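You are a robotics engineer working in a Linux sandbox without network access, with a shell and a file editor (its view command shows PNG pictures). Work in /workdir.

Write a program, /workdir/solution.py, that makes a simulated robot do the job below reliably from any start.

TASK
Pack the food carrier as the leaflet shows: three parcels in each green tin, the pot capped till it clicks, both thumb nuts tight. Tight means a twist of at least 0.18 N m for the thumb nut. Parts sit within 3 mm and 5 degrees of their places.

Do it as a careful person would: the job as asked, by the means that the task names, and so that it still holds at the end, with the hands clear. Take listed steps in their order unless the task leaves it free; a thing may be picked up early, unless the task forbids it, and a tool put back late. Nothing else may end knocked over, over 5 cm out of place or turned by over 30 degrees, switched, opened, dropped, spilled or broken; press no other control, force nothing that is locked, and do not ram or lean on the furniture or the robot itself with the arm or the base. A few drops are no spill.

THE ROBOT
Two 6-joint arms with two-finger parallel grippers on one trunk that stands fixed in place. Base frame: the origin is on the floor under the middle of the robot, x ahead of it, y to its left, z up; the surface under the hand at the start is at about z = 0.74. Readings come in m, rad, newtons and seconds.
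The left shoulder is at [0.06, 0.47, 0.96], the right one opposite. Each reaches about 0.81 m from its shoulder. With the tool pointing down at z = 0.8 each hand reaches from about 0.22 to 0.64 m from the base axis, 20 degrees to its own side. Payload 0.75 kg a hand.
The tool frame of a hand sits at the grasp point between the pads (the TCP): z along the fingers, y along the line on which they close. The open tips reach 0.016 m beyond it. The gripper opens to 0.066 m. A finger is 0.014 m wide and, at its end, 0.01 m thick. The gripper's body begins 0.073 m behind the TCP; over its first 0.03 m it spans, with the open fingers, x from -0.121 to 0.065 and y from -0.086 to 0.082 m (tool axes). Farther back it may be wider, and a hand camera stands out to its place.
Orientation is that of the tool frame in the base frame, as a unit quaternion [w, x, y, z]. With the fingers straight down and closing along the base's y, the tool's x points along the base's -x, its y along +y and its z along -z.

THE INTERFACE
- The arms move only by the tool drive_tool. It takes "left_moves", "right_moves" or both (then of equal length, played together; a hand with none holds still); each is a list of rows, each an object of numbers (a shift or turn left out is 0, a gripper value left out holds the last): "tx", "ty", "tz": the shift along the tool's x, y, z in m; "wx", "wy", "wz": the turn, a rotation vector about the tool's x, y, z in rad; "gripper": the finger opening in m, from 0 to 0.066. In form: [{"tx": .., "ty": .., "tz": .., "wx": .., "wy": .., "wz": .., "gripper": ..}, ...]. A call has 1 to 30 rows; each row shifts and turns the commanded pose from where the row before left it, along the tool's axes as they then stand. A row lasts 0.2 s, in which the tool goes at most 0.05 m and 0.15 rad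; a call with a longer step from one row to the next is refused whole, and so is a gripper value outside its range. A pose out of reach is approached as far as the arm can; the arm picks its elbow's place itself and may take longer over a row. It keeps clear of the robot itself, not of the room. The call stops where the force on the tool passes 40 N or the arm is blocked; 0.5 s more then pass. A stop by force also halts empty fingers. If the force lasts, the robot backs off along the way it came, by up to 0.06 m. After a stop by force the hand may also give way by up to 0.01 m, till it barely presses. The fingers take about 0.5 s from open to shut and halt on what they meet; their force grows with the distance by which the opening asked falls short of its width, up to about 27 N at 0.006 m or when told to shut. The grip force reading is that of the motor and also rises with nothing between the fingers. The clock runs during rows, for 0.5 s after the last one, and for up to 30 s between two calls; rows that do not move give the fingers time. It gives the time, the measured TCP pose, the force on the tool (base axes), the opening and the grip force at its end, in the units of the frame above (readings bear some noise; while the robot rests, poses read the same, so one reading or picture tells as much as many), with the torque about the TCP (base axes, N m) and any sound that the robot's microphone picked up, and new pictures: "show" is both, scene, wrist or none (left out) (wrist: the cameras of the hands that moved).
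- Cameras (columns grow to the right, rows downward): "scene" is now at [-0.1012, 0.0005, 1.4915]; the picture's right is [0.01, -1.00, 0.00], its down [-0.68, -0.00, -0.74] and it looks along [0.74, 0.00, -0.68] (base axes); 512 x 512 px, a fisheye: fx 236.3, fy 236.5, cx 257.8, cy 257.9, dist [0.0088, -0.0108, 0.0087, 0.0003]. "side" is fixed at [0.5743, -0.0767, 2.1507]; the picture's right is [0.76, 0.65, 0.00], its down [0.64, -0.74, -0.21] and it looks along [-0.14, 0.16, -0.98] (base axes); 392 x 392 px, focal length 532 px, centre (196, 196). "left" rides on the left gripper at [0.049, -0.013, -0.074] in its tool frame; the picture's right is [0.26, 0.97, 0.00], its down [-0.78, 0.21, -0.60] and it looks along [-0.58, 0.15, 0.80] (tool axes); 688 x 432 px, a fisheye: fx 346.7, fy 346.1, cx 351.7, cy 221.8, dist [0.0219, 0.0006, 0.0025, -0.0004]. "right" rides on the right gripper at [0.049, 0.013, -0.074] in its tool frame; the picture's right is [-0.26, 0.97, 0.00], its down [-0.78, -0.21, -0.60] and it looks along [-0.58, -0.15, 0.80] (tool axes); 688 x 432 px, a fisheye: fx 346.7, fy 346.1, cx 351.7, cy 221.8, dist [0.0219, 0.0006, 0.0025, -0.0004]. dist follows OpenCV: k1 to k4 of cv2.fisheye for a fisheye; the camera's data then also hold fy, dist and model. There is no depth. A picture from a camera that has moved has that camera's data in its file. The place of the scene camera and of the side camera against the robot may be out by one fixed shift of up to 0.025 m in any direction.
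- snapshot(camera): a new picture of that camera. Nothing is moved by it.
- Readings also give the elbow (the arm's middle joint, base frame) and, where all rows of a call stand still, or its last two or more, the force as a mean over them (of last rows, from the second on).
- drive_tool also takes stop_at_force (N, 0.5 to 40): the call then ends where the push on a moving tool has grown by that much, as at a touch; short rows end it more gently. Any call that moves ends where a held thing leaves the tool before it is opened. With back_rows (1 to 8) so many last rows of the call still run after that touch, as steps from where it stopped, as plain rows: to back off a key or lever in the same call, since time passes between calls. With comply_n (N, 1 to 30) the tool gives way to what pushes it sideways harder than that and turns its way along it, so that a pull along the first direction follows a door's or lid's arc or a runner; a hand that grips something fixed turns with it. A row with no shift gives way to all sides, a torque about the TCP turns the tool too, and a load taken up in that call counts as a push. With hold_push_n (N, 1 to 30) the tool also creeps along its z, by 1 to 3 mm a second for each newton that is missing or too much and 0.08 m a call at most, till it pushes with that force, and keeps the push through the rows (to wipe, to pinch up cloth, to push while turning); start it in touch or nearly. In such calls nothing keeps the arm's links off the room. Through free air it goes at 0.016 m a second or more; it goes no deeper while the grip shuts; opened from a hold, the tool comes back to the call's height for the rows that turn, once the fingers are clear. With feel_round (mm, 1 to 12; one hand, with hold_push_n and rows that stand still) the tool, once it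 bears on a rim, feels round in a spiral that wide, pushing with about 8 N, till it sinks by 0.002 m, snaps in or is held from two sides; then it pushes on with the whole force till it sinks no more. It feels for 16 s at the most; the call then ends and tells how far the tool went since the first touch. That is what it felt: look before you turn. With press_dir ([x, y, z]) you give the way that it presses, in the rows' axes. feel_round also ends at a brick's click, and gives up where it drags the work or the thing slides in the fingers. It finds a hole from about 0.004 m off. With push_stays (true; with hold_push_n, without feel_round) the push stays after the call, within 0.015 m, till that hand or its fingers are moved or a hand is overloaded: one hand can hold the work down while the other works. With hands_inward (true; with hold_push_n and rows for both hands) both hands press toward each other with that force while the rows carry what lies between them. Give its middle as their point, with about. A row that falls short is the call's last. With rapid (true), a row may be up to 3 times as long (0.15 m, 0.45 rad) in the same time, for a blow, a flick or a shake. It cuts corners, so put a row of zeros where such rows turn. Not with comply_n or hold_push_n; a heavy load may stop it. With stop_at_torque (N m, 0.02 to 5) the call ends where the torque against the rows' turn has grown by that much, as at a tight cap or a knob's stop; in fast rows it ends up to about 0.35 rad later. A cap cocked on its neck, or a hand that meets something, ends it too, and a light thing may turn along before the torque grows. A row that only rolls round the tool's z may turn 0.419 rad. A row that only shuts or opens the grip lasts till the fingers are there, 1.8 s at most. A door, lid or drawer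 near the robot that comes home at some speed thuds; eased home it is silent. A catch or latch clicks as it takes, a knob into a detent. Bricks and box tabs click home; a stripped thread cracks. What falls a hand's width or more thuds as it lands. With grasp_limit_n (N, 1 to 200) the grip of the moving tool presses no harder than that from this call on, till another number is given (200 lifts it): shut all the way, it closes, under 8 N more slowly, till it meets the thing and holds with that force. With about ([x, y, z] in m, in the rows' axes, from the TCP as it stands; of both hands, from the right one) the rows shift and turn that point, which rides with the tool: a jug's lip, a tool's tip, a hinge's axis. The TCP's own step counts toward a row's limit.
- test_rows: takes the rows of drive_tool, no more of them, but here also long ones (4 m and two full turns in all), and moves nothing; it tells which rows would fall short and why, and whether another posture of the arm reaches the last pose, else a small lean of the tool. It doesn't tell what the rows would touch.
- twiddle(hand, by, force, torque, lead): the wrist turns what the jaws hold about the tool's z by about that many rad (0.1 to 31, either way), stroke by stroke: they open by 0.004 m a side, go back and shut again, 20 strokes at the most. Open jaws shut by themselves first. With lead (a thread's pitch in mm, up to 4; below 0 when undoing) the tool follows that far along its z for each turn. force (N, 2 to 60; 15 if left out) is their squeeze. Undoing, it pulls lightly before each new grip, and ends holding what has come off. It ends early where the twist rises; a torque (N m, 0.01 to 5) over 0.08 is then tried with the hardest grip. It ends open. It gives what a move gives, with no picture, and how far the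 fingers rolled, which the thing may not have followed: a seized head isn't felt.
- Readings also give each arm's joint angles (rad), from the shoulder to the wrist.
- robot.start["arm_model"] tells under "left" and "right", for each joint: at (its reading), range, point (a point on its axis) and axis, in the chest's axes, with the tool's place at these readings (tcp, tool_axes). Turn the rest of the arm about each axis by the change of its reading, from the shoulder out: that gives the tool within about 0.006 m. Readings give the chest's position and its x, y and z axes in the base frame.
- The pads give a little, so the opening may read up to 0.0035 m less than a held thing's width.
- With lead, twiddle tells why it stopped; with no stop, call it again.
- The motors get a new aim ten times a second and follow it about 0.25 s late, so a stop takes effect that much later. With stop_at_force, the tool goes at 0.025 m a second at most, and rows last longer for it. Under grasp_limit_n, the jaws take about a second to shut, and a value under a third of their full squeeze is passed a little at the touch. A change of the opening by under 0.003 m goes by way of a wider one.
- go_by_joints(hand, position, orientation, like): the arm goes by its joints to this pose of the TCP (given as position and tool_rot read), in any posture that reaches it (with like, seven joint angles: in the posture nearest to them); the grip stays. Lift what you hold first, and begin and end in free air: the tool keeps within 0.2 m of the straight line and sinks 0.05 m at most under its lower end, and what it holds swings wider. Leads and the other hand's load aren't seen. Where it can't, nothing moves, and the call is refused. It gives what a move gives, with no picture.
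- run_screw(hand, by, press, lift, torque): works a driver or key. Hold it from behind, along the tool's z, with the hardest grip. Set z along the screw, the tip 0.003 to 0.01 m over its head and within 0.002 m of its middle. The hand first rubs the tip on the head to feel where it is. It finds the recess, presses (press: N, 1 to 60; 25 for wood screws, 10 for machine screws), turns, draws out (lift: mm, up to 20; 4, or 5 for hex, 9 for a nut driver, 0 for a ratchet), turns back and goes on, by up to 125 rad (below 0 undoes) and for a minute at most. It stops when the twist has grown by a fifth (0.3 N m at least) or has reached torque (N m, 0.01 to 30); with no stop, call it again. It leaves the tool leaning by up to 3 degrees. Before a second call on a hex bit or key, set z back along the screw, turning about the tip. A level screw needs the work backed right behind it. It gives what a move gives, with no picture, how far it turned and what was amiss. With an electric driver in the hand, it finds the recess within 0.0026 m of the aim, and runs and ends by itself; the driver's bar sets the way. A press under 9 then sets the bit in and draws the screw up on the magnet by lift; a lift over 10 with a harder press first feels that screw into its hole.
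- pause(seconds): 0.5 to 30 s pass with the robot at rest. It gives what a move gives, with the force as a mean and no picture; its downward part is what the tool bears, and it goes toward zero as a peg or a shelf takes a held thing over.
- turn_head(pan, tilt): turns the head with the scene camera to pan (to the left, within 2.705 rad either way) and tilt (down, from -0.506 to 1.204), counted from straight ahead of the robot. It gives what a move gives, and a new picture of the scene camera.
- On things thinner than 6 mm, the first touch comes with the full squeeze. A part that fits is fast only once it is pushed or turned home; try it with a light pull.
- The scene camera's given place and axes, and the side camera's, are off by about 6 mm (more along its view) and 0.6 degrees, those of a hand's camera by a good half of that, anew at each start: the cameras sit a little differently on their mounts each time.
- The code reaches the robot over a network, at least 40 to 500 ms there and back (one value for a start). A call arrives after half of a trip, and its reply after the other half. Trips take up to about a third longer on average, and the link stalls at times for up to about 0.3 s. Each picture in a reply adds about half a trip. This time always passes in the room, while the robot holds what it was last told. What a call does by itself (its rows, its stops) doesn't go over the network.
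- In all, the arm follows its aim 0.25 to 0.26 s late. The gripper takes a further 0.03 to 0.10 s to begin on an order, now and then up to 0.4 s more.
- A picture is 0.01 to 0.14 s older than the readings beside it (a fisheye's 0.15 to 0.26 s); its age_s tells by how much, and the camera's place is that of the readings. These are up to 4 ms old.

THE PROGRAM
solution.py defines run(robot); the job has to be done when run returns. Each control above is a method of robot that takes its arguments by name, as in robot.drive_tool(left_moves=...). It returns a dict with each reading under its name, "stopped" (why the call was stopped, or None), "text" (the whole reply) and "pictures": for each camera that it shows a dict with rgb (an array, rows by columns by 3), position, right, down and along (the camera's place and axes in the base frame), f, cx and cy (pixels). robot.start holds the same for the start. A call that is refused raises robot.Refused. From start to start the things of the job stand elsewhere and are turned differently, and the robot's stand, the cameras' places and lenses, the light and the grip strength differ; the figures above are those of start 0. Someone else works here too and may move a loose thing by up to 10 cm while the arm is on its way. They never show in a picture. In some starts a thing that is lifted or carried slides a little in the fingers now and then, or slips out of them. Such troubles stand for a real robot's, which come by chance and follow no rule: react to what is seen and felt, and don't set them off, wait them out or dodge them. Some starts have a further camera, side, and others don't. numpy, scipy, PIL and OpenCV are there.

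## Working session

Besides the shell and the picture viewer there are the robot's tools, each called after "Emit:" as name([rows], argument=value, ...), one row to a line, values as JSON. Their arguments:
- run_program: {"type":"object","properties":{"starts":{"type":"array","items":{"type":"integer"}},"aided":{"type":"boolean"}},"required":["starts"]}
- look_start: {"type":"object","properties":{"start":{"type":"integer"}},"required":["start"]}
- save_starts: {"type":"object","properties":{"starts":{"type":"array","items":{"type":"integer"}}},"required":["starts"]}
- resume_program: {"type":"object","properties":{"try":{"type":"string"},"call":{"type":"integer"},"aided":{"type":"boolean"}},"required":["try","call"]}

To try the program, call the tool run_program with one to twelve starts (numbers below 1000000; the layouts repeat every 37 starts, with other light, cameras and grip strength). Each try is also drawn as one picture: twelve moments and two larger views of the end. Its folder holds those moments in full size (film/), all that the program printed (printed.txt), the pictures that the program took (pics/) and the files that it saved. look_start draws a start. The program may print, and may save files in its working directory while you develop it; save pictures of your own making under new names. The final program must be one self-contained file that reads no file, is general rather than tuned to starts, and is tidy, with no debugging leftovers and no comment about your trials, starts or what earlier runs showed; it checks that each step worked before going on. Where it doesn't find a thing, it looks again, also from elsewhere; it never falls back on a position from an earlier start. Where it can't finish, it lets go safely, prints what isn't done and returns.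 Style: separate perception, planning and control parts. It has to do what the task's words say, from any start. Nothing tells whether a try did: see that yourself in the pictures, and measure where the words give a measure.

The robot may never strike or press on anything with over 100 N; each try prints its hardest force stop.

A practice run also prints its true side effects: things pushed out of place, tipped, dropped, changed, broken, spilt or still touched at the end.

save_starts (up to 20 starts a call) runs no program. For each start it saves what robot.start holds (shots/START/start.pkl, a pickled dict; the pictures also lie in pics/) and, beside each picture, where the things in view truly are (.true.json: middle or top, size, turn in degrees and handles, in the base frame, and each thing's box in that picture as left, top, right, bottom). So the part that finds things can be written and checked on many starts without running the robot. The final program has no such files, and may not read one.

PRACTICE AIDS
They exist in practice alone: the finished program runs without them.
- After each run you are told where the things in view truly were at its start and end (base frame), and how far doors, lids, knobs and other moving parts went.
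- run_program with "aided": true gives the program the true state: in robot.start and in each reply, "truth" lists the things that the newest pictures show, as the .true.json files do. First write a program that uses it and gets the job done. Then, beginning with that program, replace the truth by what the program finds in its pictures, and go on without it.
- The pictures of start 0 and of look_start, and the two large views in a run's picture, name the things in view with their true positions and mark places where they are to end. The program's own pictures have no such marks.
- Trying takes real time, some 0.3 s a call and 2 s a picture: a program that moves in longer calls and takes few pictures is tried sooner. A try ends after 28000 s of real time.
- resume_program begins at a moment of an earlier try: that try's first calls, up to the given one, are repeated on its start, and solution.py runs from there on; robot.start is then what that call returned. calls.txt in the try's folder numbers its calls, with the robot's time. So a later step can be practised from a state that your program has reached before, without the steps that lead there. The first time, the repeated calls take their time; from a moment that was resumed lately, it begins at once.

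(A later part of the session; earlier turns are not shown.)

```bash
cd /workdir && grep -E "TRY|j6|stopped|heard" runs/023_start16/notes.txt | tail -70; cat dev/x5.py
```

```text
677    j6 61.48 tq -129.95 sq 17.40 ame[287, 216, 809]y-97t0 lid[287, 217, 884]y83t1 nut[277, 138, 876]y59t0 nut[297, 295, 874]y59t0
695    j6 -148.28 tq 138.65 sq 19.50 ame[287, 216, 809]y-98t0 lid[286, 217, 884]y82t1 nut[276, 138, 876]y120t0 nut[297, 294, 874]y59t0
702    j6 -148.22 tq 27.20 sq 19.10 ame[287, 216, 809]y-98t0 lid[287, 217, 883]y82t0 nut[276, 138, 875]y-175t0 nut[297, 294, 874]y59t0
709   l p [273.8 136.6 889.6] e [-0.6 -1.2 -1.6  0.5  0.  43.3] F [-1.3  2.2 -0.4] w 24.30 stopped in row 24 (left hand): the torque grew by the amount asked; the commanded pose is now the measured one
709    j6 -105.42 tq -124.01 sq 17.20 ame[287, 216, 809]y-97t0 lid[287, 216, 883]y83t0 nut[276, 137, 874]y-59t0 nut[297, 294, 874]y59t0
714 TRY 0.20 0.07
716   l p [273.6 136.5 889.4] e [-0.5 -0.1 -0.2  0.1 -0.1 43.1] F [-1.2  1.4  0. ] w 23.70 stopped in row 16 (left hand): the torque grew by the amount asked; the commanded pose is now the measured one
716    j6 91.62 tq -248.52 sq 32.80 ame[287, 216, 809]y-97t0 lid[287, 216, 883]y82t0 nut[276, 137, 874]y-114t0 nut[297, 294, 874]y59t0
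719 TRY 0.25 0.07
721   l p [274.6 137.3 889.3] e [ 1.   0.9 -0.1  0.5 -0.3 60.1] F [-0.7  1.9  0.4] w 24.30 stopped in row 12 (left hand): the torque grew by the amount asked; the commanded pose is now the measured one
721    j6 108.69 tq -133.48 sq 33.40 ame[287, 216, 809]y-97t0 lid[286, 216, 883]y83t0 nut[276, 137, 874]y-130t0 nut[297, 294, 874]y59t0
726 TRY 0.30 0.07
728   l p [274.1 137.  889.2] e [-0.5 -0.2 -0.1  0.7 -0.5 95.3] F [-0.7  1.2  0.3] w 24.30 stopped in row 3 (left hand): the torque grew by the amount asked; the commanded pose is now the measured one
728    j6 144.10 tq -94.51 sq 32.90 ame[287, 216, 809]y-97t0 lid[286, 216, 883]y83t0 nut[276, 137, 874]y-130t0 nut[297, 294, 874]y59t0
731 TRY 0.30 0.20
733   l p [274.3 137.  889.2] e [  0.2   0.2  -0.    1.4  -0.9 164.9] F [-1.1  1.3  0.3] w 24.30 stopped in row 3 (left hand): the torque grew by the amount asked; the commanded pose is now the measured one
733    j6 141.92 tq -101.38 sq 32.90 ame[287, 216, 809]y-97t0 lid[286, 216, 883]y83t0 nut[276, 137, 874]y-129t0 nut[297, 294, 874]y59t0
737 TRY 0.35 0.07
739   l p [274.2 137.  889.1] e [-0.2  0.1 -0.1  0.8 -0.3 93.5] F [-0.9  1.7 -0.4] w 24.10 stopped in row 4 (left hand): the torque grew by the amount asked; the commanded pose is now the measured one
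739    j6 142.09 tq -103.96 sq 32.60 ame[287, 215, 809]y-97t0 lid[286, 216, 883]y83t0 nut[276, 137, 874]y-130t0 nut[297, 294, 874]y59t0
742 TRY 0.35 0.20
744   l p [274.2 135.3 889.7] e [ 0.1 -1.4  0.6  0.2 -0.2 47.5] F [-1.4  1.8 -1.1] w 0.00 stopped in row 12 (left hand): the held thing left the tool; the commanded pose is now the measured one
744    j6 24.69 tq -34.22 sq 24.10 ame[279, 215, 809]y-107t0 lid[279, 216, 883]y73t0 nut[256, 140, 874]y-139t0 nut[302, 291, 874]y50t0
744 TROUBLE the left arm stopped in row 12 (left hand): the held thing left the tool; the commanded pose is now the measured one
758 TRY 0.20 0.07
760   l p [253.5 140.6 887. ] e [-0.1  1.3 -3.9  0.5  0.  90.4] F [-0.6  1.1  0.4] w 24.10 stopped in row 4 (left hand): the torque grew by the amount asked; the commanded pose is now the measured one
760    j6 138.83 tq -113.50 sq 33.00 ame[279, 215, 809]y-107t0 lid[279, 216, 883]y73t0 nut[255, 139, 874]y-139t0 nut[302, 291, 874]y50t0
765 TRY 0.25 0.07
767   l p [253.5 139.3 889.4] e [-0.1 -1.2  2.4  0.8 -0.6 90.2] F [-1.  1.  0.] w 23.90 stopped in row 4 (left hand): the torque grew by the amount asked; the commanded pose is now the measured one
767    j6 139.17 tq -193.73 sq 33.00 ame[278, 215, 809]y-107t0 lid[278, 215, 883]y73t0 nut[255, 139, 874]y-139t0 nut[302, 290, 874]y50t0
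771 TRY 0.30 0.07
773   l p [253.6 139.2 889.3] e [ 0.   0.1 -0.1  0.6 -0.8 90. ] F [-0.9  0.1  0.9] w 24.30 stopped in row 4 (left hand): the torque grew by the amount asked; the commanded pose is now the measured one
773    j6 138.71 tq -85.47 sq 33.80 ame[278, 215, 809]y-107t0 lid[278, 215, 883]y73t0 nut[256, 139, 874]y-139t0 nut[301, 290, 874]y50t0
777 TRY 0.30 0.20
779   l p [253.8 139.1 889.3] e [  0.3   0.1  -0.    1.   -1.5 158. ] F [-0.5  0.7 -0.1] w 24.20 stopped in row 3 (left hand): the torque grew by the amount asked; the commanded pose is now the measured one
779    j6 135.10 tq -161.50 sq 33.50 ame[278, 215, 809]y-107t0 lid[278, 215, 883]y73t0 nut[256, 139, 874]y-139t0 nut[301, 290, 874]y50t0
783 TRY 0.35 0.07
785   l p [253.5 138.6 889.7] e [-0.3 -0.3  0.4  0.5 -0.4 85. ] F [-0.3 -0.3  0.2] w 24.10 stopped in row 6 (left hand): the torque grew by the amount asked; the commanded pose is now the measured one
785    j6 133.38 tq -193.53 sq 32.90 ame[278, 214, 809]y-107t0 lid[278, 215, 883]y73t0 nut[256, 139, 874]y-139t0 nut[301, 290, 874]y50t0
789 TRY 0.35 0.20
791   l p [252.8 137.7 889.4] e [ -0.6  -0.7  -0.3   1.3  -0.4 119.6] F [ 0.9 -0.5  0.3] w 25.00 stopped in row 7 (left hand): the torque grew by the amount asked; the commanded pose is now the measured one
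791    j6 96.72 tq -105.86 sq 32.80 ame[278, 214, 809]y-107t0 lid[278, 215, 883]y73t0 nut[256, 139, 874]y-127t0 nut[301, 290, 874]y50t0
796 TRY 0.40 0.30
798   l p [253.7 138.2 888.9] e [ 1.   0.6 -0.4  0.8  0.1 80.2] F [ 0.3 -0.3 -0.7] w 25.00 stopped in row 7 (left hand): the torque grew by the amount asked; the commanded pose is now the measured one
798    j6 56.78 tq -215.66 sq 32.90 ame[278, 214, 809]y-107t0 lid[278, 215, 883]y73t0 nut[256, 139, 874]y-129t0 nut[301, 290, 874]y50t0
801 TRY 0.25 0.07
803   l p [253.4 138.  888.9] e [-0.3 -0.1  0.   1.4  0.4 88.8] F [-0.4  0.2  0. ] w 24.10 stopped in row 5 (left hand): the torque grew by the amount asked; the commanded pose is now the measured one
803    j6 137.40 tq -109.29 sq 33.30 ame[278, 214, 809]y-107t0 lid[278, 215, 883]y73t0 nut[256, 139, 874]y-139t0 nut[301, 290, 874]y50t0
818 TRY 0.20 0.07
820   l p [297.7 290.5 888.1] e [-0.2  0.7 -2.9  0.  -0.2 77.3] F [-1.4  1.1 -0.6] w 24.00 stopped in row 8 (left hand): the torque grew by the amount asked; the commanded pose is now the measured one
820    j6 126.11 tq -132.25 sq 32.70 ame[278, 214, 809]y-106t0 lid[278, 215, 883]y74t0 nut[256, 139, 874]y-139t0 nut[300, 290, 874]y50t0
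825 TRY 0.25 0.07
827   l p [297.5 291.7 888.4] e [-0.3  1.4  0.4  0.1  0.1 77.1] F [-1.   0.7  0. ] w 24.00 stopped in row 8 (left hand): the torque grew by the amount asked; the commanded pose is now the measured one
827    j6 125.42 tq -72.87 sq 33.30 ame[278, 215, 809]y-106t0 lid[278, 215, 883]y74t0 nut[256, 139, 874]y-138t0 nut[300, 290, 874]y51t0
832 TRY 0.30 0.07
834   l p [297.6 291.  888.6] e [ 0.  -0.6  0.1  0.3 -0.1 76.1] F [-0.7  0.8 -1.1] w 24.30 stopped in row 8 (left hand): the torque grew by the amount asked; the commanded pose is now the measured one
834    j6 124.90 tq -83.06 sq 33.20 ame[278, 215, 809]y-106t0 lid[278, 215, 883]y74t0 nut[256, 139, 874]y-138t0 nut[300, 290, 874]y50t0
838 TRY 0.30 0.20
840   l p [297.5 291.  888.6] e [ -0.    0.2   0.    0.7  -0.1 144.9] F [-1.6  2.3 -0.4] w 24.30 stopped in row 4 (left hand): the torque grew by the amount asked; the commanded pose is now the measured one
840    j6 121.81 tq -37.68 sq 32.50 ame[278, 215, 809]y-106t0 lid[278, 215, 883]y74t0 nut[256, 139, 874]y-138t0 nut[300, 290, 874]y50t0
844 TRY 0.35 0.07
846   l p [297.5 291.2 888.7] e [-0.1  0.3  0.1  0.5  0.2 75.3] F [-1.   0.9 -0.2] w 24.20 stopped in row 9 (left hand): the torque grew by the amount asked; the commanded pose is now the measured one
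846    j6 123.82 tq -5.55 sq 32.90 ame[278, 215, 809]y-106t0 lid[278, 215, 883]y74t0 nut[256, 139, 874]y-138t0 nut[300, 291, 874]y50t0
851 TRY 0.35 0.20
853    j6 -19.71 tq 380.68 sq 32.80 ame[278, 215, 809]y-106t0 lid[278, 215, 883]y74t0 nut[256, 139, 874]y-138t0 nut[300, 291, 874]y50t0
857 TRY 0.40 0.30
859    j6 -20.28 tq 324.05 sq 32.70 ame[278, 215, 809]y-107t0 lid[278, 216, 883]y73t0 nut[255, 139, 874]y-139t0 nut[301, 291, 874]y49t0
864 TRY 0.25 0.07
866   l p [297.7 290.4 888.2] e [ 0.1 -0.6 -0.4  0.4  0.4 74.1] F [-1.7  1.6  0.9] w 24.40 stopped in row 8 (left hand): the torque grew by the amount asked; the commanded pose is now the measured one
866    j6 122.50 tq 14.07 sq 33.00 ame[278, 215, 809]y-107t0 lid[278, 216, 883]y73t0 nut[255, 140, 874]y-139t0 nut[301, 291, 874]y49t0

def series(self):
    arm=self.arm
    for torque,step in ((0.2,0.07),(0.25,0.07),(0.3,0.07),(0.3,0.2),(0.35,0.07),(0.35,0.2),(0.4,0.3),(0.25,0.07)):
        self.wind_back(); note('TRY',torque,step)
        self.stroke(step*25 if step<0.1 else 3.0,200,torque,step)
Spanner.tighten=series
def body(robot):
    job=Job(robot); job.hands.survey()
    job.work()
```

```bash
cd /workdir && cat src/a_head.py src/b_dims.py src/k_chain.py src/c_pictures.py
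```

```text
"""Packs the food carrier: tins, parcels, pot, cap, lid and thumb nuts, in the leaflet's order.

Poses are 4x4 matrices in the base frame; lengths are in m and angles in rad.
"""
import functools
import itertools
from dataclasses import dataclass, field

import cv2
import numpy as np
from scipy.signal import fftconvolve
from scipy.spatial.transform import Rotation

MM = 0.001
DEG = np.pi / 180
UP = np.array([0.0, 0.0, 1.0])


# ======================================================================================
# Geometry
# ======================================================================================

def turn(rotvec):
    """Rotation matrix of a rotation vector."""
    return cv2.Rodrigues(np.asarray(rotvec, float))[0]


def rotvec_of(matrix):
    skew = np.array([matrix[2, 1] - matrix[1, 2], matrix[0, 2] - matrix[2, 0], matrix[1, 0] - matrix[0, 1]]) / 2
    cosine, sine = (np.trace(matrix[:3, :3]) - 1) / 2, np.linalg.norm(skew) + 1e-15
    return skew * np.arctan2(sine, cosine) / sine if cosine > 0 else Rotation.from_matrix(matrix[:3, :3]).as_rotvec()


def pose(position=(0, 0, 0), rotation=None):
    out = np.eye(4)
    out[:3, 3] = position
    if rotation is not None:
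        out[:3, :3] = rotation
    return out


def upright(x, y, z, yaw=0.0):
    return pose((x, y, z), turn(UP * yaw))


def inverse(p):
    return pose(-p[:3, :3].T @ p[:3, 3], p[:3, :3].T)


def apply(p, points):
    return np.asarray(points, float) @ p[:3, :3].T + p[:3, 3]


def shifted(p, shift):
    return pose(p[:3, 3] + shift, p[:3, :3])


def raised(p, height):
    return shifted(p, UP * height)


def at_height(p, z):
    return raised(p, z - p[2, 3])


def nudged(p, step):
    """The pose shifted by step[:3] and turned about its own origin by step[3:], in the outer axes."""
    return pose(p[:3, 3] + step[:3], turn(step[3:]) @ p[:3, :3])


def difference(a, b):
    """The step that nudges pose b onto pose a."""
    return np.r_[a[:3, 3] - b[:3, 3], rotvec_of(a[:3, :3] @ b[:3, :3].T)]


def yaw_of(p):
    return np.arctan2(p[1, 0], p[0, 0])


def tilt_of(p):
    return np.arccos(min(1.0, abs(p[2, 2])))


def wrapped(angle, period=2 * np.pi):
    return (angle + period / 2) % period - period / 2


def unit(v):
    return v / (np.linalg.norm(v, axis=-1, keepdims=True) + 1e-12)


def dot(a, b):
    return (a * b).sum(-1)


def flat_distance(a, b):
    return np.linalg.norm((np.asarray(a) - b)[..., :2], axis=-1)


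def heading(angle):
    angle = np.asarray(angle, float)
    return np.stack([np.cos(angle), np.sin(angle), 0 * angle], -1)


def tool_down(position, yaw=0.0, pitch=0.0):
    """A tool pose with the fingers down; the hand's camera looks along the yaw, and a pitch swings the tips that way."""
    return pose(position, turn(UP * yaw) @ turn((0, -pitch, 0)) @ np.diag([-1.0, 1.0, -1.0]))


# ======================================================================================
# The parts. Each has its origin in the middle of its foot and its x along its length.
# ======================================================================================

TABLE_Z = 0.74


@dataclass
class Size:
    bead_r: float = 65.07 * MM
    bead_z: float = 35.58 * MM
    bead_t: float = 1.49 * MM
    lid_bead_r: float = 65.41 * MM
    lid_bead_z: float = 3.10 * MM
    lid_bead_t: float = 0.93 * MM
    rod_x: float = 79.04 * MM
    ear_r: float = 9.44 * MM
    hole_r: float = 4.57 * MM
    ear_z: float = 29.32 * MM
    lid_ear_z: float = 2.78 * MM
    rib_y: float = 17.36 * MM
    rib_half: float = 1.83 * MM
    rib_z: float = 10.12 * MM
    plate_r: float = 69.64 * MM
    plate_z: float = 5.39 * MM
    tab_x: float = 91.65 * MM
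    tab_y: float = 11.63 * MM
    rod_z: float = 137.80 * MM
    tip_r: float = 1.96 * MM
    lid_top_z: float = 12.00 * MM
    nut_r: float = 13.03 * MM
    nut_z: float = 14.26 * MM
    nut_foot: float = 3.50 * MM
    bore_r: float = 3.71 * MM
    cap_r: float = 27.33 * MM
    cap_z: float = 8.01 * MM
    cap_foot: float = -0.51 * MM
    pot_r: float = 24.49 * MM
    pot_z: float = 24.44 * MM
    mouth_r: float = 22.69 * MM
    handle_r: float = 5.73 * MM
    handle_z: float = 34.54 * MM
    parcel_x: float = 31.62 * MM
    parcel_y: float = 14.28 * MM
    parcel_z: float = 14.99 * MM
    parcel_slope: float = 5.56 * MM
    parcel_round: float = 3.73 * MM


S = Size()
TRAY_HALF_SIZE, TRAY_FLOOR_Z, TRAY_RIM_Z = np.array([100 * MM, 92.5 * MM]), TABLE_Z + 4 * MM, TABLE_Z + 10 * MM
LEAFLET_HALF_WIDTH, LEAFLET_HEIGHT, LEAFLET_LEAN = 0.21, 0.265, 30 * DEG
PLATFORM_FRONT_X, PLATFORM_TOP_Z = 0.162, 0.85
WIDEST_OPENING = 66 * MM
FIRST_TIER_Z, TIER_HEIGHT, TIN_FLOOR_Z, LANE_PITCH, CAP_SEAT_Z = 7 * MM, 38 * MM, 4.5 * MM, 35 * MM, 18.5 * MM
THREAD_PITCH, NUT_SEAT_Z, NUT_START_Z, OVER_LID_Z = 1 * MM, 126.5 * MM, 132.5 * MM, 133.5 * MM


# ======================================================================================
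# The arms' kinematics
# ======================================================================================

class Estimate:
    """A pose that is fitted to pictures, with where it is expected and how far off that may be."""

    def __init__(self, expected, spread):
        self.pose = expected
        self.expect(expected, spread)

    def expect(self, expected, spread):
        self.expected, self.spread = expected, np.array(spread, float)

    def error(self):
        return difference(self.pose, self.expected)

    def move(self, step):
        self.pose = nudged(self.pose, step)


class JointOffsets:
    """How far the joints truly stand from their readings."""

    def __init__(self):
        self.angles, self.spread = np.zeros(6), np.array([0.8, 0.4, 0.4, 2.5, 2.0, 3.0]) * DEG

    def error(self):
        return self.angles

    def move(self, step):
        self.angles = self.angles + step


class Chain:
    """One arm as the robot's own model has it, and how the true arm differs from that."""

    def __init__(self, model, chest):
        self.used = [j for j, axis in enumerate(model['axis']) if np.any(axis)]
        self.rest = np.array(model['at'])[self.used]
        self.limits = np.array(model['range'])[self.used]
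        self.points = apply(chest, np.array(model['point'])[self.used])
        self.axes = unit(np.array(model['axis'])[self.used]) @ chest[:3, :3].T
        self.tool = chest @ pose(model['tcp'], Rotation.from_matrix(np.array(model['tool_axes']).T).as_matrix())
        self.shoulder = self.points[1]
        self.offsets = JointOffsets()
        self.base = Estimate(pose(self.shoulder), [6 * MM, 2.5 * MM, 3 * MM, 0.25 * DEG, 0.35 * DEG, 0.01 * DEG])

    def forward(self, joints):
        """The tool's pose as the robot reads it, and its Jacobian."""
        rotation, shift = np.eye(3), np.zeros(3)
        points, axes = np.empty((6, 3)), np.empty((6, 3))
        for j, angle in enumerate(joints - self.rest):
            points[j], axes[j] = rotation @ self.points[j] + shift, rotation @ self.axes[j]
            rotation = rotation @ turn(self.axes[j] * angle)
            shift = points[j] - rotation @ self.points[j]
        tool = pose(shift, rotation) @ self.tool
        return tool, np.vstack([np.cross(axes, tool[:3, 3] - points).T, axes.T])

    def true_forward(self, joints):
        """Where the tool truly is at these readings, and its Jacobian."""
        tool, jacobian = self.forward(joints + self.offsets.angles)
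        return self.base.pose @ shifted(tool, -self.shoulder), jacobian

    def solve(self, target, seed):
        """The readings near the seed at which the tool truly has this pose, or None."""
        joints = seed.copy()
        for _ in range(30):
            tool, jacobian = self.true_forward(joints)
            error = difference(target, tool)
            if np.abs(error).max() < 1e-6:
                return joints
            step = np.linalg.solve(jacobian.T @ jacobian + 1e-7 * np.eye(6), jacobian.T @ error)
            joints = joints + step * min(1.0, 0.5 / np.abs(step).max())
        return None


# ======================================================================================
# Perception: pictures
# ======================================================================================

class Lens:
    """A fisheye lens."""

    def __init__(self, data):
        self.focal = np.array([data['f'], data.get('fy', data['f'])])
        self.centre = np.array([data['cx'], data['cy']])
        self.dist = np.array(data['dist'], float)
        self.size = np.array(data['rgb'].shape[1::-1])

    @property
    def all_rays(self):
        coarse = self.rays(np.stack(np.meshgrid(*(np.arange(3.5, n, 8) for n in self.size)), -1))
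        return cv2.resize(coarse, tuple(self.size))

    def stretch(self, angle):
        (k1, k2, k3, k4), square = self.dist, angle * angle
        return 1 + square * (k1 + square * (k2 + square * (k3 + square * k4)))

    def pixels(self, points):
        radius = np.hypot(points[..., 0], points[..., 1]) + 1e-12
        angle = np.minimum(np.arctan2(radius, points[..., 2]), 1.6)
        return self.centre + self.focal * points[..., :2] * (angle * self.stretch(angle) / radius)[..., None]

    def rays(self, pixels):
        flat = (pixels - self.centre) / self.focal
        radius = angle = np.linalg.norm(flat, axis=-1, keepdims=True) + 1e-12
        for _ in range(5):
            angle = radius / self.stretch(angle)
        return np.concatenate([flat * np.sin(angle) / radius, np.cos(angle)], -1)


class HandCamera:
    """The camera on one hand, with all that has to be learnt before its pictures can be measured."""

    def __init__(self, chain, data, joints):
        self.chain, self.lens = chain, Lens(data)
        axes = Rotation.from_matrix(np.array([data['right'], data['down'], data['along']]).T).as_matrix()
        self.mount = Estimate(inverse(chain.forward(joints)[0]) @ pose(data['position'], axes), [3 * MM] * 3 + [0.35 * DEG] * 3)
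        self.table_colours = []


class Picture:
    """A hand camera's picture, in colours balanced so that the table is a neutral grey of 1."""

    CHANNELS = {'bright': (1 / 3, 1 / 3, 1 / 3), 'dark': (-1 / 3, -1 / 3, -1 / 3), 'navy': (0, -1, 1), 'not navy': (0, 1, -1),
                'leaf': (0.6, 0.4, -1), 'brass': (0.7, 0.35, -1), 'red': (1, -1.5, 0.5), 'not blue': (0, 0, -1)}

    def __init__(self, camera, rgb, joints, opening):
        self.camera, self.lens, self.joints, self.opening = camera, camera.lens, joints, opening
        self.wobble = Estimate(pose(), [0.25 * MM] * 3 + [0.05 * DEG] * 3)
        self._arm_state = (None, None)
        self.rgb = np.ascontiguousarray(rgb)
        self.white = self._table_colour()
        self.blocked = self._black_things()

    def _table_colour(self):
        """The exposure comes from this picture, the colour cast from all of this camera's."""
        grid = np.stack(np.meshgrid(*(np.arange(0, n, 6) for n in self.lens.size)), -1).reshape(-1, 2)
        spots, colours = self.on_plane(grid, TABLE_Z), self.rgb[grid[:, 1], grid[:, 0]] + 1.0
        likely = (spots[:, 0] > 0.2) & (spots[:, 0] < 0.7) & (np.abs(spots[:, 1]) < 0.6)
        likely &= (colours.min(1) > 55) & (colours.max(1) < 1.45 * colours.min(1))
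        known = self.camera.table_colours
        if likely.sum() > 300:
            logs = np.log(colours[likely])
            mode = np.median(logs, 0)
            for _ in range(4):
                off = logs - mode
                closeness = np.exp(-off.var(1) / 0.03 ** 2 - (off.mean(1) / 0.25) ** 2)
                mode = closeness @ logs / closeness.sum()
            known.append(np.exp(mode))
            usual = np.median(known, 0)
            return usual * np.clip(np.exp(mode).mean() / usual.mean(), 0.75, 1.3)
        return np.median(known, 0) if known else np.full(3, 128.0)

    def _black_things(self):
        """Where the fingers hide what lies behind them."""
        colour = self.colours(1.5)
        top, low = colour.max(2), colour.min(2)
        rays = self.lens.all_rays @ self.camera.mount.pose[:3, :3].T
        black = ((top < 0.5) & (top - low < 0.05 + 0.15 * top) & (rays[..., 0] < -0.39 * rays[..., 2])).astype(np.uint8)
        black = cv2.morphologyEx(black, cv2.MORPH_OPEN, np.ones((5, 5), np.uint8))
        black[[0, -1]] = black[:, [0, -1]] = 1
        return cv2.dilate(black, np.ones((7, 7), np.uint8)) > 0

    def colours(self, blur=0.7):
        return cv2.GaussianBlur(self.rgb.astype(np.float32), (0, 0), blur) / self.white.astype(np.float32)

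    def arm_state(self):
        """The tool's true pose and the arm's Jacobian."""
        chain = self.camera.chain
        key = chain.offsets.angles.tobytes() + chain.base.pose.tobytes()
        if self._arm_state[0] != key:
            self._arm_state = (key, chain.true_forward(self.joints))
        return self._arm_state[1]

    @property
    def tool(self):
        return nudged(self.arm_state()[0], self.wobble.error())

    @property
    def eye(self):
        return self.tool @ self.camera.mount.pose

    def project(self, points):
        return self.lens.pixels(apply(inverse(self.eye), points))

    def size_of(self, length, point):
        """How many pixels a length spans at this point."""
        return length * self.lens.focal[0] / np.linalg.norm(point - self.eye[:3, 3])

    def looks_down_on(self, point):
        way = point - self.eye[:3, 3]
        return np.hypot(way[0], way[1]) < -1.5 * way[2]

    def on_plane(self, pixels, z):
        eye = self.eye
        rays = self.lens.rays(np.asarray(pixels, float)) @ eye[:3, :3].T
        return eye[:3, 3] + rays * ((z - eye[2, 3]) / np.minimum(rays[..., 2:], -1e-3))

    def sample(self, pixels):
        """Balanced colours at these pixels, and whether each can be seen."""
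        colours = cv2.remap(self.rgb, pixels.astype(np.float32), None, cv2.INTER_LINEAR) / self.white
        return np.minimum(colours, 255 / self.white.max()), self.clear(pixels)

    def hide(self, points):
        """Marks what lies behind the body that these points span as hidden."""
        hull = cv2.convexHull(np.rint(self.project(points)).astype(np.int32))
        mask = cv2.fillConvexPoly(np.zeros(self.blocked.shape, np.uint8), hull, 1)
        self.blocked = self.blocked | (cv2.dilate(mask, np.ones((7, 7), np.uint8)) > 0)

    def clear(self, pixels):
        spots = np.clip(np.rint(pixels), 0, self.lens.size - 1).astype(int)
        return ~self.blocked[spots[..., 1], spots[..., 0]]
```

```bash
cd /workdir && cat src/d_outlines.py src/e_fit.py
```

```text
# ======================================================================================
# Perception: the outlines that the parts show to a camera
# ======================================================================================

@dataclass
class Curve:
    """An edge of a part. Seen from the camera, the channel is higher on the left of the tangents."""
    name: str
    points: np.ndarray
    tangents: np.ndarray
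    channel: str
    contrast: float
    reach: float = 1.0

    def only(self, keep):
        return Curve(self.name, self.points[keep], self.tangents[keep], self.channel, self.contrast, self.reach)


def circle(radius, z, count, x=0.0):
    angles = (np.arange(count) + 0.5) * 2 * np.pi / count
    return heading(angles) * radius + (x, 0, z), heading(angles + np.pi / 2)


def segment(start, end, count):
    return np.linspace(start, end, count), np.tile(unit(np.subtract(end, start)), (count, 1))


def joined(*pieces):
    return tuple(np.vstack(part) for part in zip(*pieces))


def flanks(points, tangents, radius, eye):
    """The two outlines of a tube: the one on its right, and the one on its left, which runs backward."""
    side = unit(np.cross(tangents, eye - points)) * radius
    return (points + side, tangents), (points - side, -tangents)


def silhouette(cloud, eye, count):
    """The outline of a convex body that is given by points on it."""
    ahead = unit(cloud.mean(0) - eye)
    right = unit(np.cross(ahead, (0.3, 1.0, 0.0)))
    rays = cloud - eye
    flat = rays @ np.array([right, np.cross(right, ahead)]).T / (rays @ ahead)[:, None]
    order = cv2.convexHull((flat * 1000).astype(np.float32), returnPoints=False)[:, 0]
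    order = np.r_[order, order[0]]
    way = np.r_[0, np.cumsum(np.linalg.norm(np.diff(flat[order], axis=0), axis=1))]

    def along(shares):
        return np.stack([np.interp(shares % 1 * way[-1], way, cloud[order, c]) for c in range(3)], -1)

    shares = np.arange(count) / count
    return along(shares), unit(along(shares + 0.3 / count) - along(shares - 0.3 / count))


def hidden_by_drum(points, eye, radius, top, x=0.0):
    """Whether an upright cylinder with this top stands between the points and the eye."""
    shares = np.clip((top - points[:, 2]) / (eye[2] - points[:, 2]), 0, 1)
    way = points[:, None] + (eye - points)[:, None] * (shares[:, None] * np.linspace(0.2, 1, 8))[..., None]
    return (np.hypot(way[..., 0] - x, way[..., 1]) < radius).any(1) & (shares > 0)


def rim_curves(eye, radius, z, thickness):
    """The two edges of a rolled navy rim, which the picture's blur widens."""
    outer, inner = flanks(*circle(radius, z, 90), np.hypot(thickness, 0.0035 * np.linalg.norm(eye)), eye)
    return [Curve('rim', *inner, 'navy', 0.12), Curve('rim outside', *outer, 'navy', 0.08, 2.5 * MM)]


def ear_curves(eye, z, rim_r, rim_z):
    curves = []
    for x in (-S.rod_x, S.rod_x):
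        points, tangents = circle(S.hole_r, z, 14, x)
        for curve in (Curve('ear', *circle(S.ear_r, z, 28, x), 'bright', 0.1, 3 * MM), Curve('hole', points, -tangents, 'bright', 0.1, 2 * MM)):
            free = np.abs(curve.points[:, 0]) > S.rod_x - 5.5 * MM
            curves.append(curve.only(free & ~hidden_by_drum(curve.points, eye, rim_r + 1.5 * MM, rim_z)))
    return curves


def tin_outline(eye):
    return rim_curves(eye, S.bead_r, S.bead_z, S.bead_t) + ear_curves(eye, S.ear_z, S.bead_r + S.bead_t, S.bead_z + S.bead_t)


def ribbed_tin_outline(eye):
    """Seen from the side, each rib shows a dark flank below its bright crest."""
    curves, side = tin_outline(eye), np.sign(eye[1])
    if abs(eye[1]) > 0.45 * eye[2]:
        for y in (-S.rib_y, S.rib_y):
            edge = y + side * S.rib_half
            curves.append(Curve('rib', *segment((50 * MM * side, edge, S.rib_z), (-50 * MM * side, edge, S.rib_z), 30), 'bright', 0.12, 3 * MM))
    return curves


def lid_outline(eye):
    bar = flanks(*segment((-25 * MM, 0, S.handle_z), (25 * MM, 0, S.handle_z), 25), S.handle_r, eye)
    return [*rim_curves(eye, S.lid_bead_r, S.lid_bead_z, S.lid_bead_t), Curve('handle', *joined(*bar), 'dark', 0.25),
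            *ear_curves(eye, S.lid_ear_z, S.lid_bead_r + S.lid_bead_t, S.lid_bead_z + S.lid_bead_t)]


def frame_outline(eye):
    plate = Curve('rim', *circle(S.plate_r, S.plate_z, 90), 'bright', 0.1)
    curves = [plate.only(np.abs(plate.points[:, 1]) > S.tab_y + 3 * MM)]
    near, far, y, z = S.plate_r + 3 * MM, S.tab_x, S.tab_y, S.plate_z
    tab = joined(segment((near, -y, z), (far - 2 * MM, -y, z), 7), segment((far, 2 * MM - y, z), (far, y - 2 * MM, z), 7),
                 segment((far - 2 * MM, y, z), (near, y, z), 7))
    for side in (-1, 1):
        curves.append(Curve('tab', *(part * (side, side, 1) for part in tab), 'bright', 0.1, 4 * MM))
        curves.append(Curve('tip', *circle(S.tip_r, S.rod_z, 14, side * S.rod_x), 'bright', 0.15, 2 * MM))
    return curves


def drum_outline(eye, radius, foot, top):
    return silhouette(np.vstack([circle(radius, z, 72)[0] for z in (foot, top)]), eye, 60)


def nut_outline(eye):
    points, tangents = circle(S.bore_r, S.nut_z, 12)
    return [Curve('rim', *drum_outline(eye, S.nut_r, S.nut_foot, S.nut_z), 'brass', 0.15), Curve('bore', points, -tangents, 'bright', 0.2, 2 * MM)]


def cap_outline(eye):
    return [Curve('rim', *drum_outline(eye, S.cap_r, S.cap_foot, S.cap_z), 'red', 0.3)]


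def pot_outline(eye):
    """The inner edge of the pot's pale rim."""
    return [Curve('rim', *circle(S.mouth_r, S.pot_z, 60), 'not blue', 0.15)]


def parcel_outline(eye):
    """A parcel is a pillow: full in the middle, thinner at its ends."""
    along, angle = np.meshgrid(np.sin(np.linspace(-1, 1, 11) * np.pi / 2), (np.arange(16) + 0.5) * np.pi / 8)
    across = np.sign(np.cos(angle)) * (S.parcel_y - S.parcel_round) + S.parcel_round * np.cos(angle)
    cloud = np.stack([along * S.parcel_x, across, (S.parcel_z - S.parcel_slope * along ** 4) * (1 + np.sin(angle)) / 2], -1)
    return [Curve('rim', *silhouette(cloud.reshape(-1, 3), eye, 64), 'leaf', 0.16)]


# One finger's tip edge and the two edges that run back from it, in the tool's axes with y counted from the pad.
FINGER_EDGES = np.array([(13.9, 14.1, -12.0), (8.9, 0.1, 15.9), (-1.2, -0.1, 15.2), (-17.7, 4.4, -30.0)]) * MM


def finger_outline(opening):
    corners = FINGER_EDGES + (0, opening / 2, 0)
    points, tangents = joined(*(segment(a + (b - a) * margin, b - (b - a) * margin, 10)
                                for a, b, margin in zip(corners, corners[1:], (0.08, 0.22, 0.08))))
    mirror = np.array([1, -1, 1])
    return [Curve('finger', *joined((points, tangents), (points * mirror, -tangents * mirror)), 'dark', 0.25)]


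# ======================================================================================
# Perception: fitting outlines to pictures
# ======================================================================================

ON_TABLE = np.array([30 * MM, 30 * MM, 0.3 * MM, 0.1 * DEG, 0.1 * DEG, 30 * DEG])
ON_TABLE_OR_TRAY = np.array([30 * MM, 30 * MM, 3 * MM, 0.1 * DEG, 0.1 * DEG, 30 * DEG])
ROUGHLY_ON_TABLE = np.array([30 * MM, 30 * MM, 20 * MM, 4 * DEG, 4 * DEG, 30 * DEG])


class Thing(Estimate):
    """A part, and where it is believed to be."""

    def __init__(self, kind, expected, spread=ON_TABLE):
        super().__init__(expected, spread)
        self.kind = kind

    @property
    def position(self):
        return self.pose[:3, 3]

    def curves(self, picture, names=None):
        eye = apply(inverse(self.pose), picture.eye[:3, 3])
        return [c for c in self.kind.outline(eye) if len(c.points) and (names is None or c.name in names)]


class Group(Estimate):
    """Things that move as one, about a pivot."""

    def __init__(self, things, pivot, spread):
        super().__init__(pose(pivot), spread)
        self.members = [(thing, inverse(self.pose) @ thing.pose) for thing in things]

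    def move(self, step):
        super().move(step)
        for thing, offset in self.members:
            thing.pose = self.pose @ offset


def edge_profiles(picture, placed, curve, steps):
    """The fall of the curve's channel across it, at these steps along its normals in the picture."""
    spots = picture.project(apply(placed, curve.points))
    ahead = unit(picture.project(apply(placed, curve.points + curve.tangents * 0.1 * MM)) - spots)
    normals = ahead[:, ::-1] * (-1, 1)
    wide = np.r_[steps[0] - 1, steps[0] - 0.5, steps, steps[-1] + 0.5, steps[-1] + 1]
    colours, clear = picture.sample(spots[:, None] + normals[:, None] * wide[None, :, None])
    values = colours @ np.array(Picture.CHANNELS[curve.channel])
    if curve.channel in ('red', 'leaf'):
        values /= colours.mean(-1) + 0.15
    if curve.channel == 'leaf':
        values = np.maximum(values, 0)
    if curve.channel == 'dark':
        return spots, normals, (values[:, :-4] - values[:, 4:]) * (values[:, :-4] > -0.6) / (0.5 - values[:, :-4])
    return spots, normals, np.where(clear[:, 2:-2], values[:, :-4] - values[:, 4:], np.nan)


class Sighting:
    """The edges of a thing as one picture shows them. Without a thing, those of the camera's own fingers."""

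    EDGE_NOISE, EDGE_BIAS = 0.6, 0.3

    def __init__(self, picture, thing=None, names=None, group=None):
        self.picture, self.thing, self.names, self.group = picture, thing, names, group

    @property
    def placed(self):
        return self.thing.pose if self.thing else self.picture.tool

    def measure(self, reach):
        """Looks for each edge up to so many pixels from where it should be."""
        picture, placed = self.picture, self.placed
        curves = self.thing.curves(picture, self.names) if self.thing else finger_outline(picture.opening)
        found = []
        for group, curve in enumerate(curves):
            span = min(reach, max(2.0, picture.size_of(curve.reach, apply(placed, curve.points[0]))))
            steps = np.arange(-np.ceil(span) - 1, np.ceil(span) + 1.1, 0.5)
            spots, normals, falls = edge_profiles(picture, placed, curve, steps)
            rows, visible = np.arange(len(spots)), np.isfinite(falls[:, len(steps) // 2])
            best = 2 + np.argmax(np.nan_to_num(falls * (1 - 0.4 * (steps / (span + 1)) ** 2))[:, 2:-2], 1)
            around = np.stack([falls[rows, best + k] for k in (-2, 0, 2)])
            low, peak, high = np.nan_to_num(around)
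            good = np.isfinite(around).all(0) & (peak > curve.contrast / 2) & (peak >= low) & (peak >= high)
            offsets = steps[best] + np.clip((high - low) / (2 * (2 * peak - low - high) + 1e-9), -0.5, 0.5)
            weights = good * np.clip(peak / curve.contrast, 0, 1) ** 2
            found.append((curve.points, spots + normals * offsets[:, None], normals, weights, visible,
                          np.full(len(rows), group), np.full(len(rows), curve.name)))
        self.points, self.spots, self.normals, self.weights, self.visible, self.groups, self.labels = (np.concatenate(f) for f in zip(*found))

    def misses(self):
        """How many pixels each edge should lie outside of where it was seen."""
        return ((self.picture.project(apply(self.placed, self.points)) - self.spots) * self.normals).sum(1)

    def support(self, *names, within=1.5):
        """The share of these edges that fit, among all of them and among those in view."""
        chosen = np.isin(self.labels, names or ('rim',))
        fitting = (chosen & (self.weights > 0.25) & (np.abs(self.misses()) < within)).sum()
        return fitting / max(chosen.sum(), 1), fitting / max((chosen & self.visible).sum(), 1)

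    def verdict(self):
        """1 if the picture shows the thing where it is believed to be, -1 if it shows that it isn't there, else 0."""
        self.measure(3)
        of_all, of_visible = self.support(within=2.0)
        if of_all > 0.4 and of_visible > 0.65:
            return 1
        return -1 if of_visible < 0.35 and self.visible[self.labels == 'rim'].mean() > 0.6 else 0

    def equations(self, tolerance):
        """The normal equations for a step of the thing; each curve may look a little fat or thin as a whole."""
        picture, placed = self.picture, self.placed
        points = apply(placed, self.points)
        pixels = picture.project(points[:, None] + np.eye(4, 3) * 1e-5)
        slopes = ((pixels[:, :3] - pixels[:, 3:]) * self.normals[:, None]).sum(2) / 1e-5
        misses = ((pixels[:, 3] - self.spots) * self.normals).sum(1)
        weights = self.weights / (1 + (misses / tolerance) ** 2) ** 2 / (self.EDGE_NOISE * max(1, tolerance / 2)) ** 2
        rows = np.c_[slopes, np.cross(points - placed[:3, 3], slopes), misses]
        normal = rows.T @ (rows * weights[:, None])
        for group in np.unique(self.groups):
            share = weights * (self.groups == group)
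            normal -= np.outer(share @ rows, share @ rows) / (share.sum() + self.EDGE_BIAS ** -2)
        return normal[:6, :6], normal[:6, 6]

    def links(self):
        """For each estimate that matters here, the step of the thing that would look like its own step."""
        picture, origin = self.picture, self.placed[:3, 3]
        tool, jacobian = picture.arm_state()

        def seen_from(pivot):
            matrix = -np.eye(6)
            matrix[:3, 3:] = np.cross(np.eye(3), origin - pivot)
            return matrix

        links = [(picture.camera.mount, seen_from(picture.eye[:3, 3]) @ np.kron(np.eye(2), tool[:3, :3]))]
        if self.thing:
            at_tool = seen_from(tool[:3, 3])
            chain = picture.camera.chain
            links += [(self.thing, np.eye(6)), (picture.wobble, at_tool), (chain.offsets, at_tool @ jacobian), (chain.base, seen_from(chain.shoulder))]
        if self.group:
            links.append((self.group, -seen_from(self.group.pose[:3, 3])))
        return links


def adjust(sightings, free, tolerance, rounds=3):
    """Moves the free estimates so that the measured edges fit. Returns their remaining uncertainty."""
    place = {id(estimate): slice(6 * k, 6 * k + 6) for k, estimate in enumerate(free)}
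    trust = np.concatenate([estimate.spread for estimate in free]) ** -2.0
    for _ in range(rounds):
        matrix, slope = np.diag(trust), trust * np.concatenate([estimate.error() for estimate in free])
        for sighting in sightings:
            normal, pull = sighting.equations(tolerance)
            links = [(place[id(estimate)], link) for estimate, link in sighting.links() if id(estimate) in place]
            for rows, left in links:
                slope[rows] += left.T @ pull
                for columns, right in links:
                    matrix[rows, columns] += left.T @ normal @ right
        step = -np.linalg.solve(matrix, slope)
        for estimate in free:
            estimate.move(step[place[id(estimate)]])
    return np.sqrt(np.diag(np.linalg.inv(matrix))).reshape(-1, 6)


def fit(sightings, free, reaches=(10, 5, 3, 3)):
    """Measures and adjusts in turn, looking less and less far."""
    for reach in reaches:
        for sighting in sightings:
            sighting.measure(reach)
        doubt = adjust(sightings, free, max(1.2, reach * 0.6) if reach > 3 else 1.2)
    return doubt


def find_yaw(thing, pictures):
    """Turns a round thing to where its ears or tabs show best. Returns how well they stand out."""
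    angles = np.arange(0, np.pi, 2 * DEG)
    scores, counts = np.zeros(len(angles)), np.zeros(len(angles))
    for picture in pictures:
        eye = picture.eye[:3, 3]
        for k, angle in enumerate(angles):
            placed = thing.pose @ upright(0, 0, 0, angle)
            curves = [c for c in thing.kind.outline(apply(inverse(placed), eye)) if c.name in thing.kind.yaw_marks]
            merged = Curve('', *joined(*((c.points, c.tangents) for c in curves)), 'bright', 0.1)
            falls = edge_profiles(picture, placed, merged, np.arange(-1, 1.1, 0.5))[2].mean(1)
            scores[k] += np.nansum(np.tanh(falls / merged.contrast))
            counts[k] += np.isfinite(falls).sum()
    scores /= counts + 20
    thing.pose = thing.expected = thing.pose @ upright(0, 0, 0, angles[np.argmax(scores)])
    return scores.max()
```

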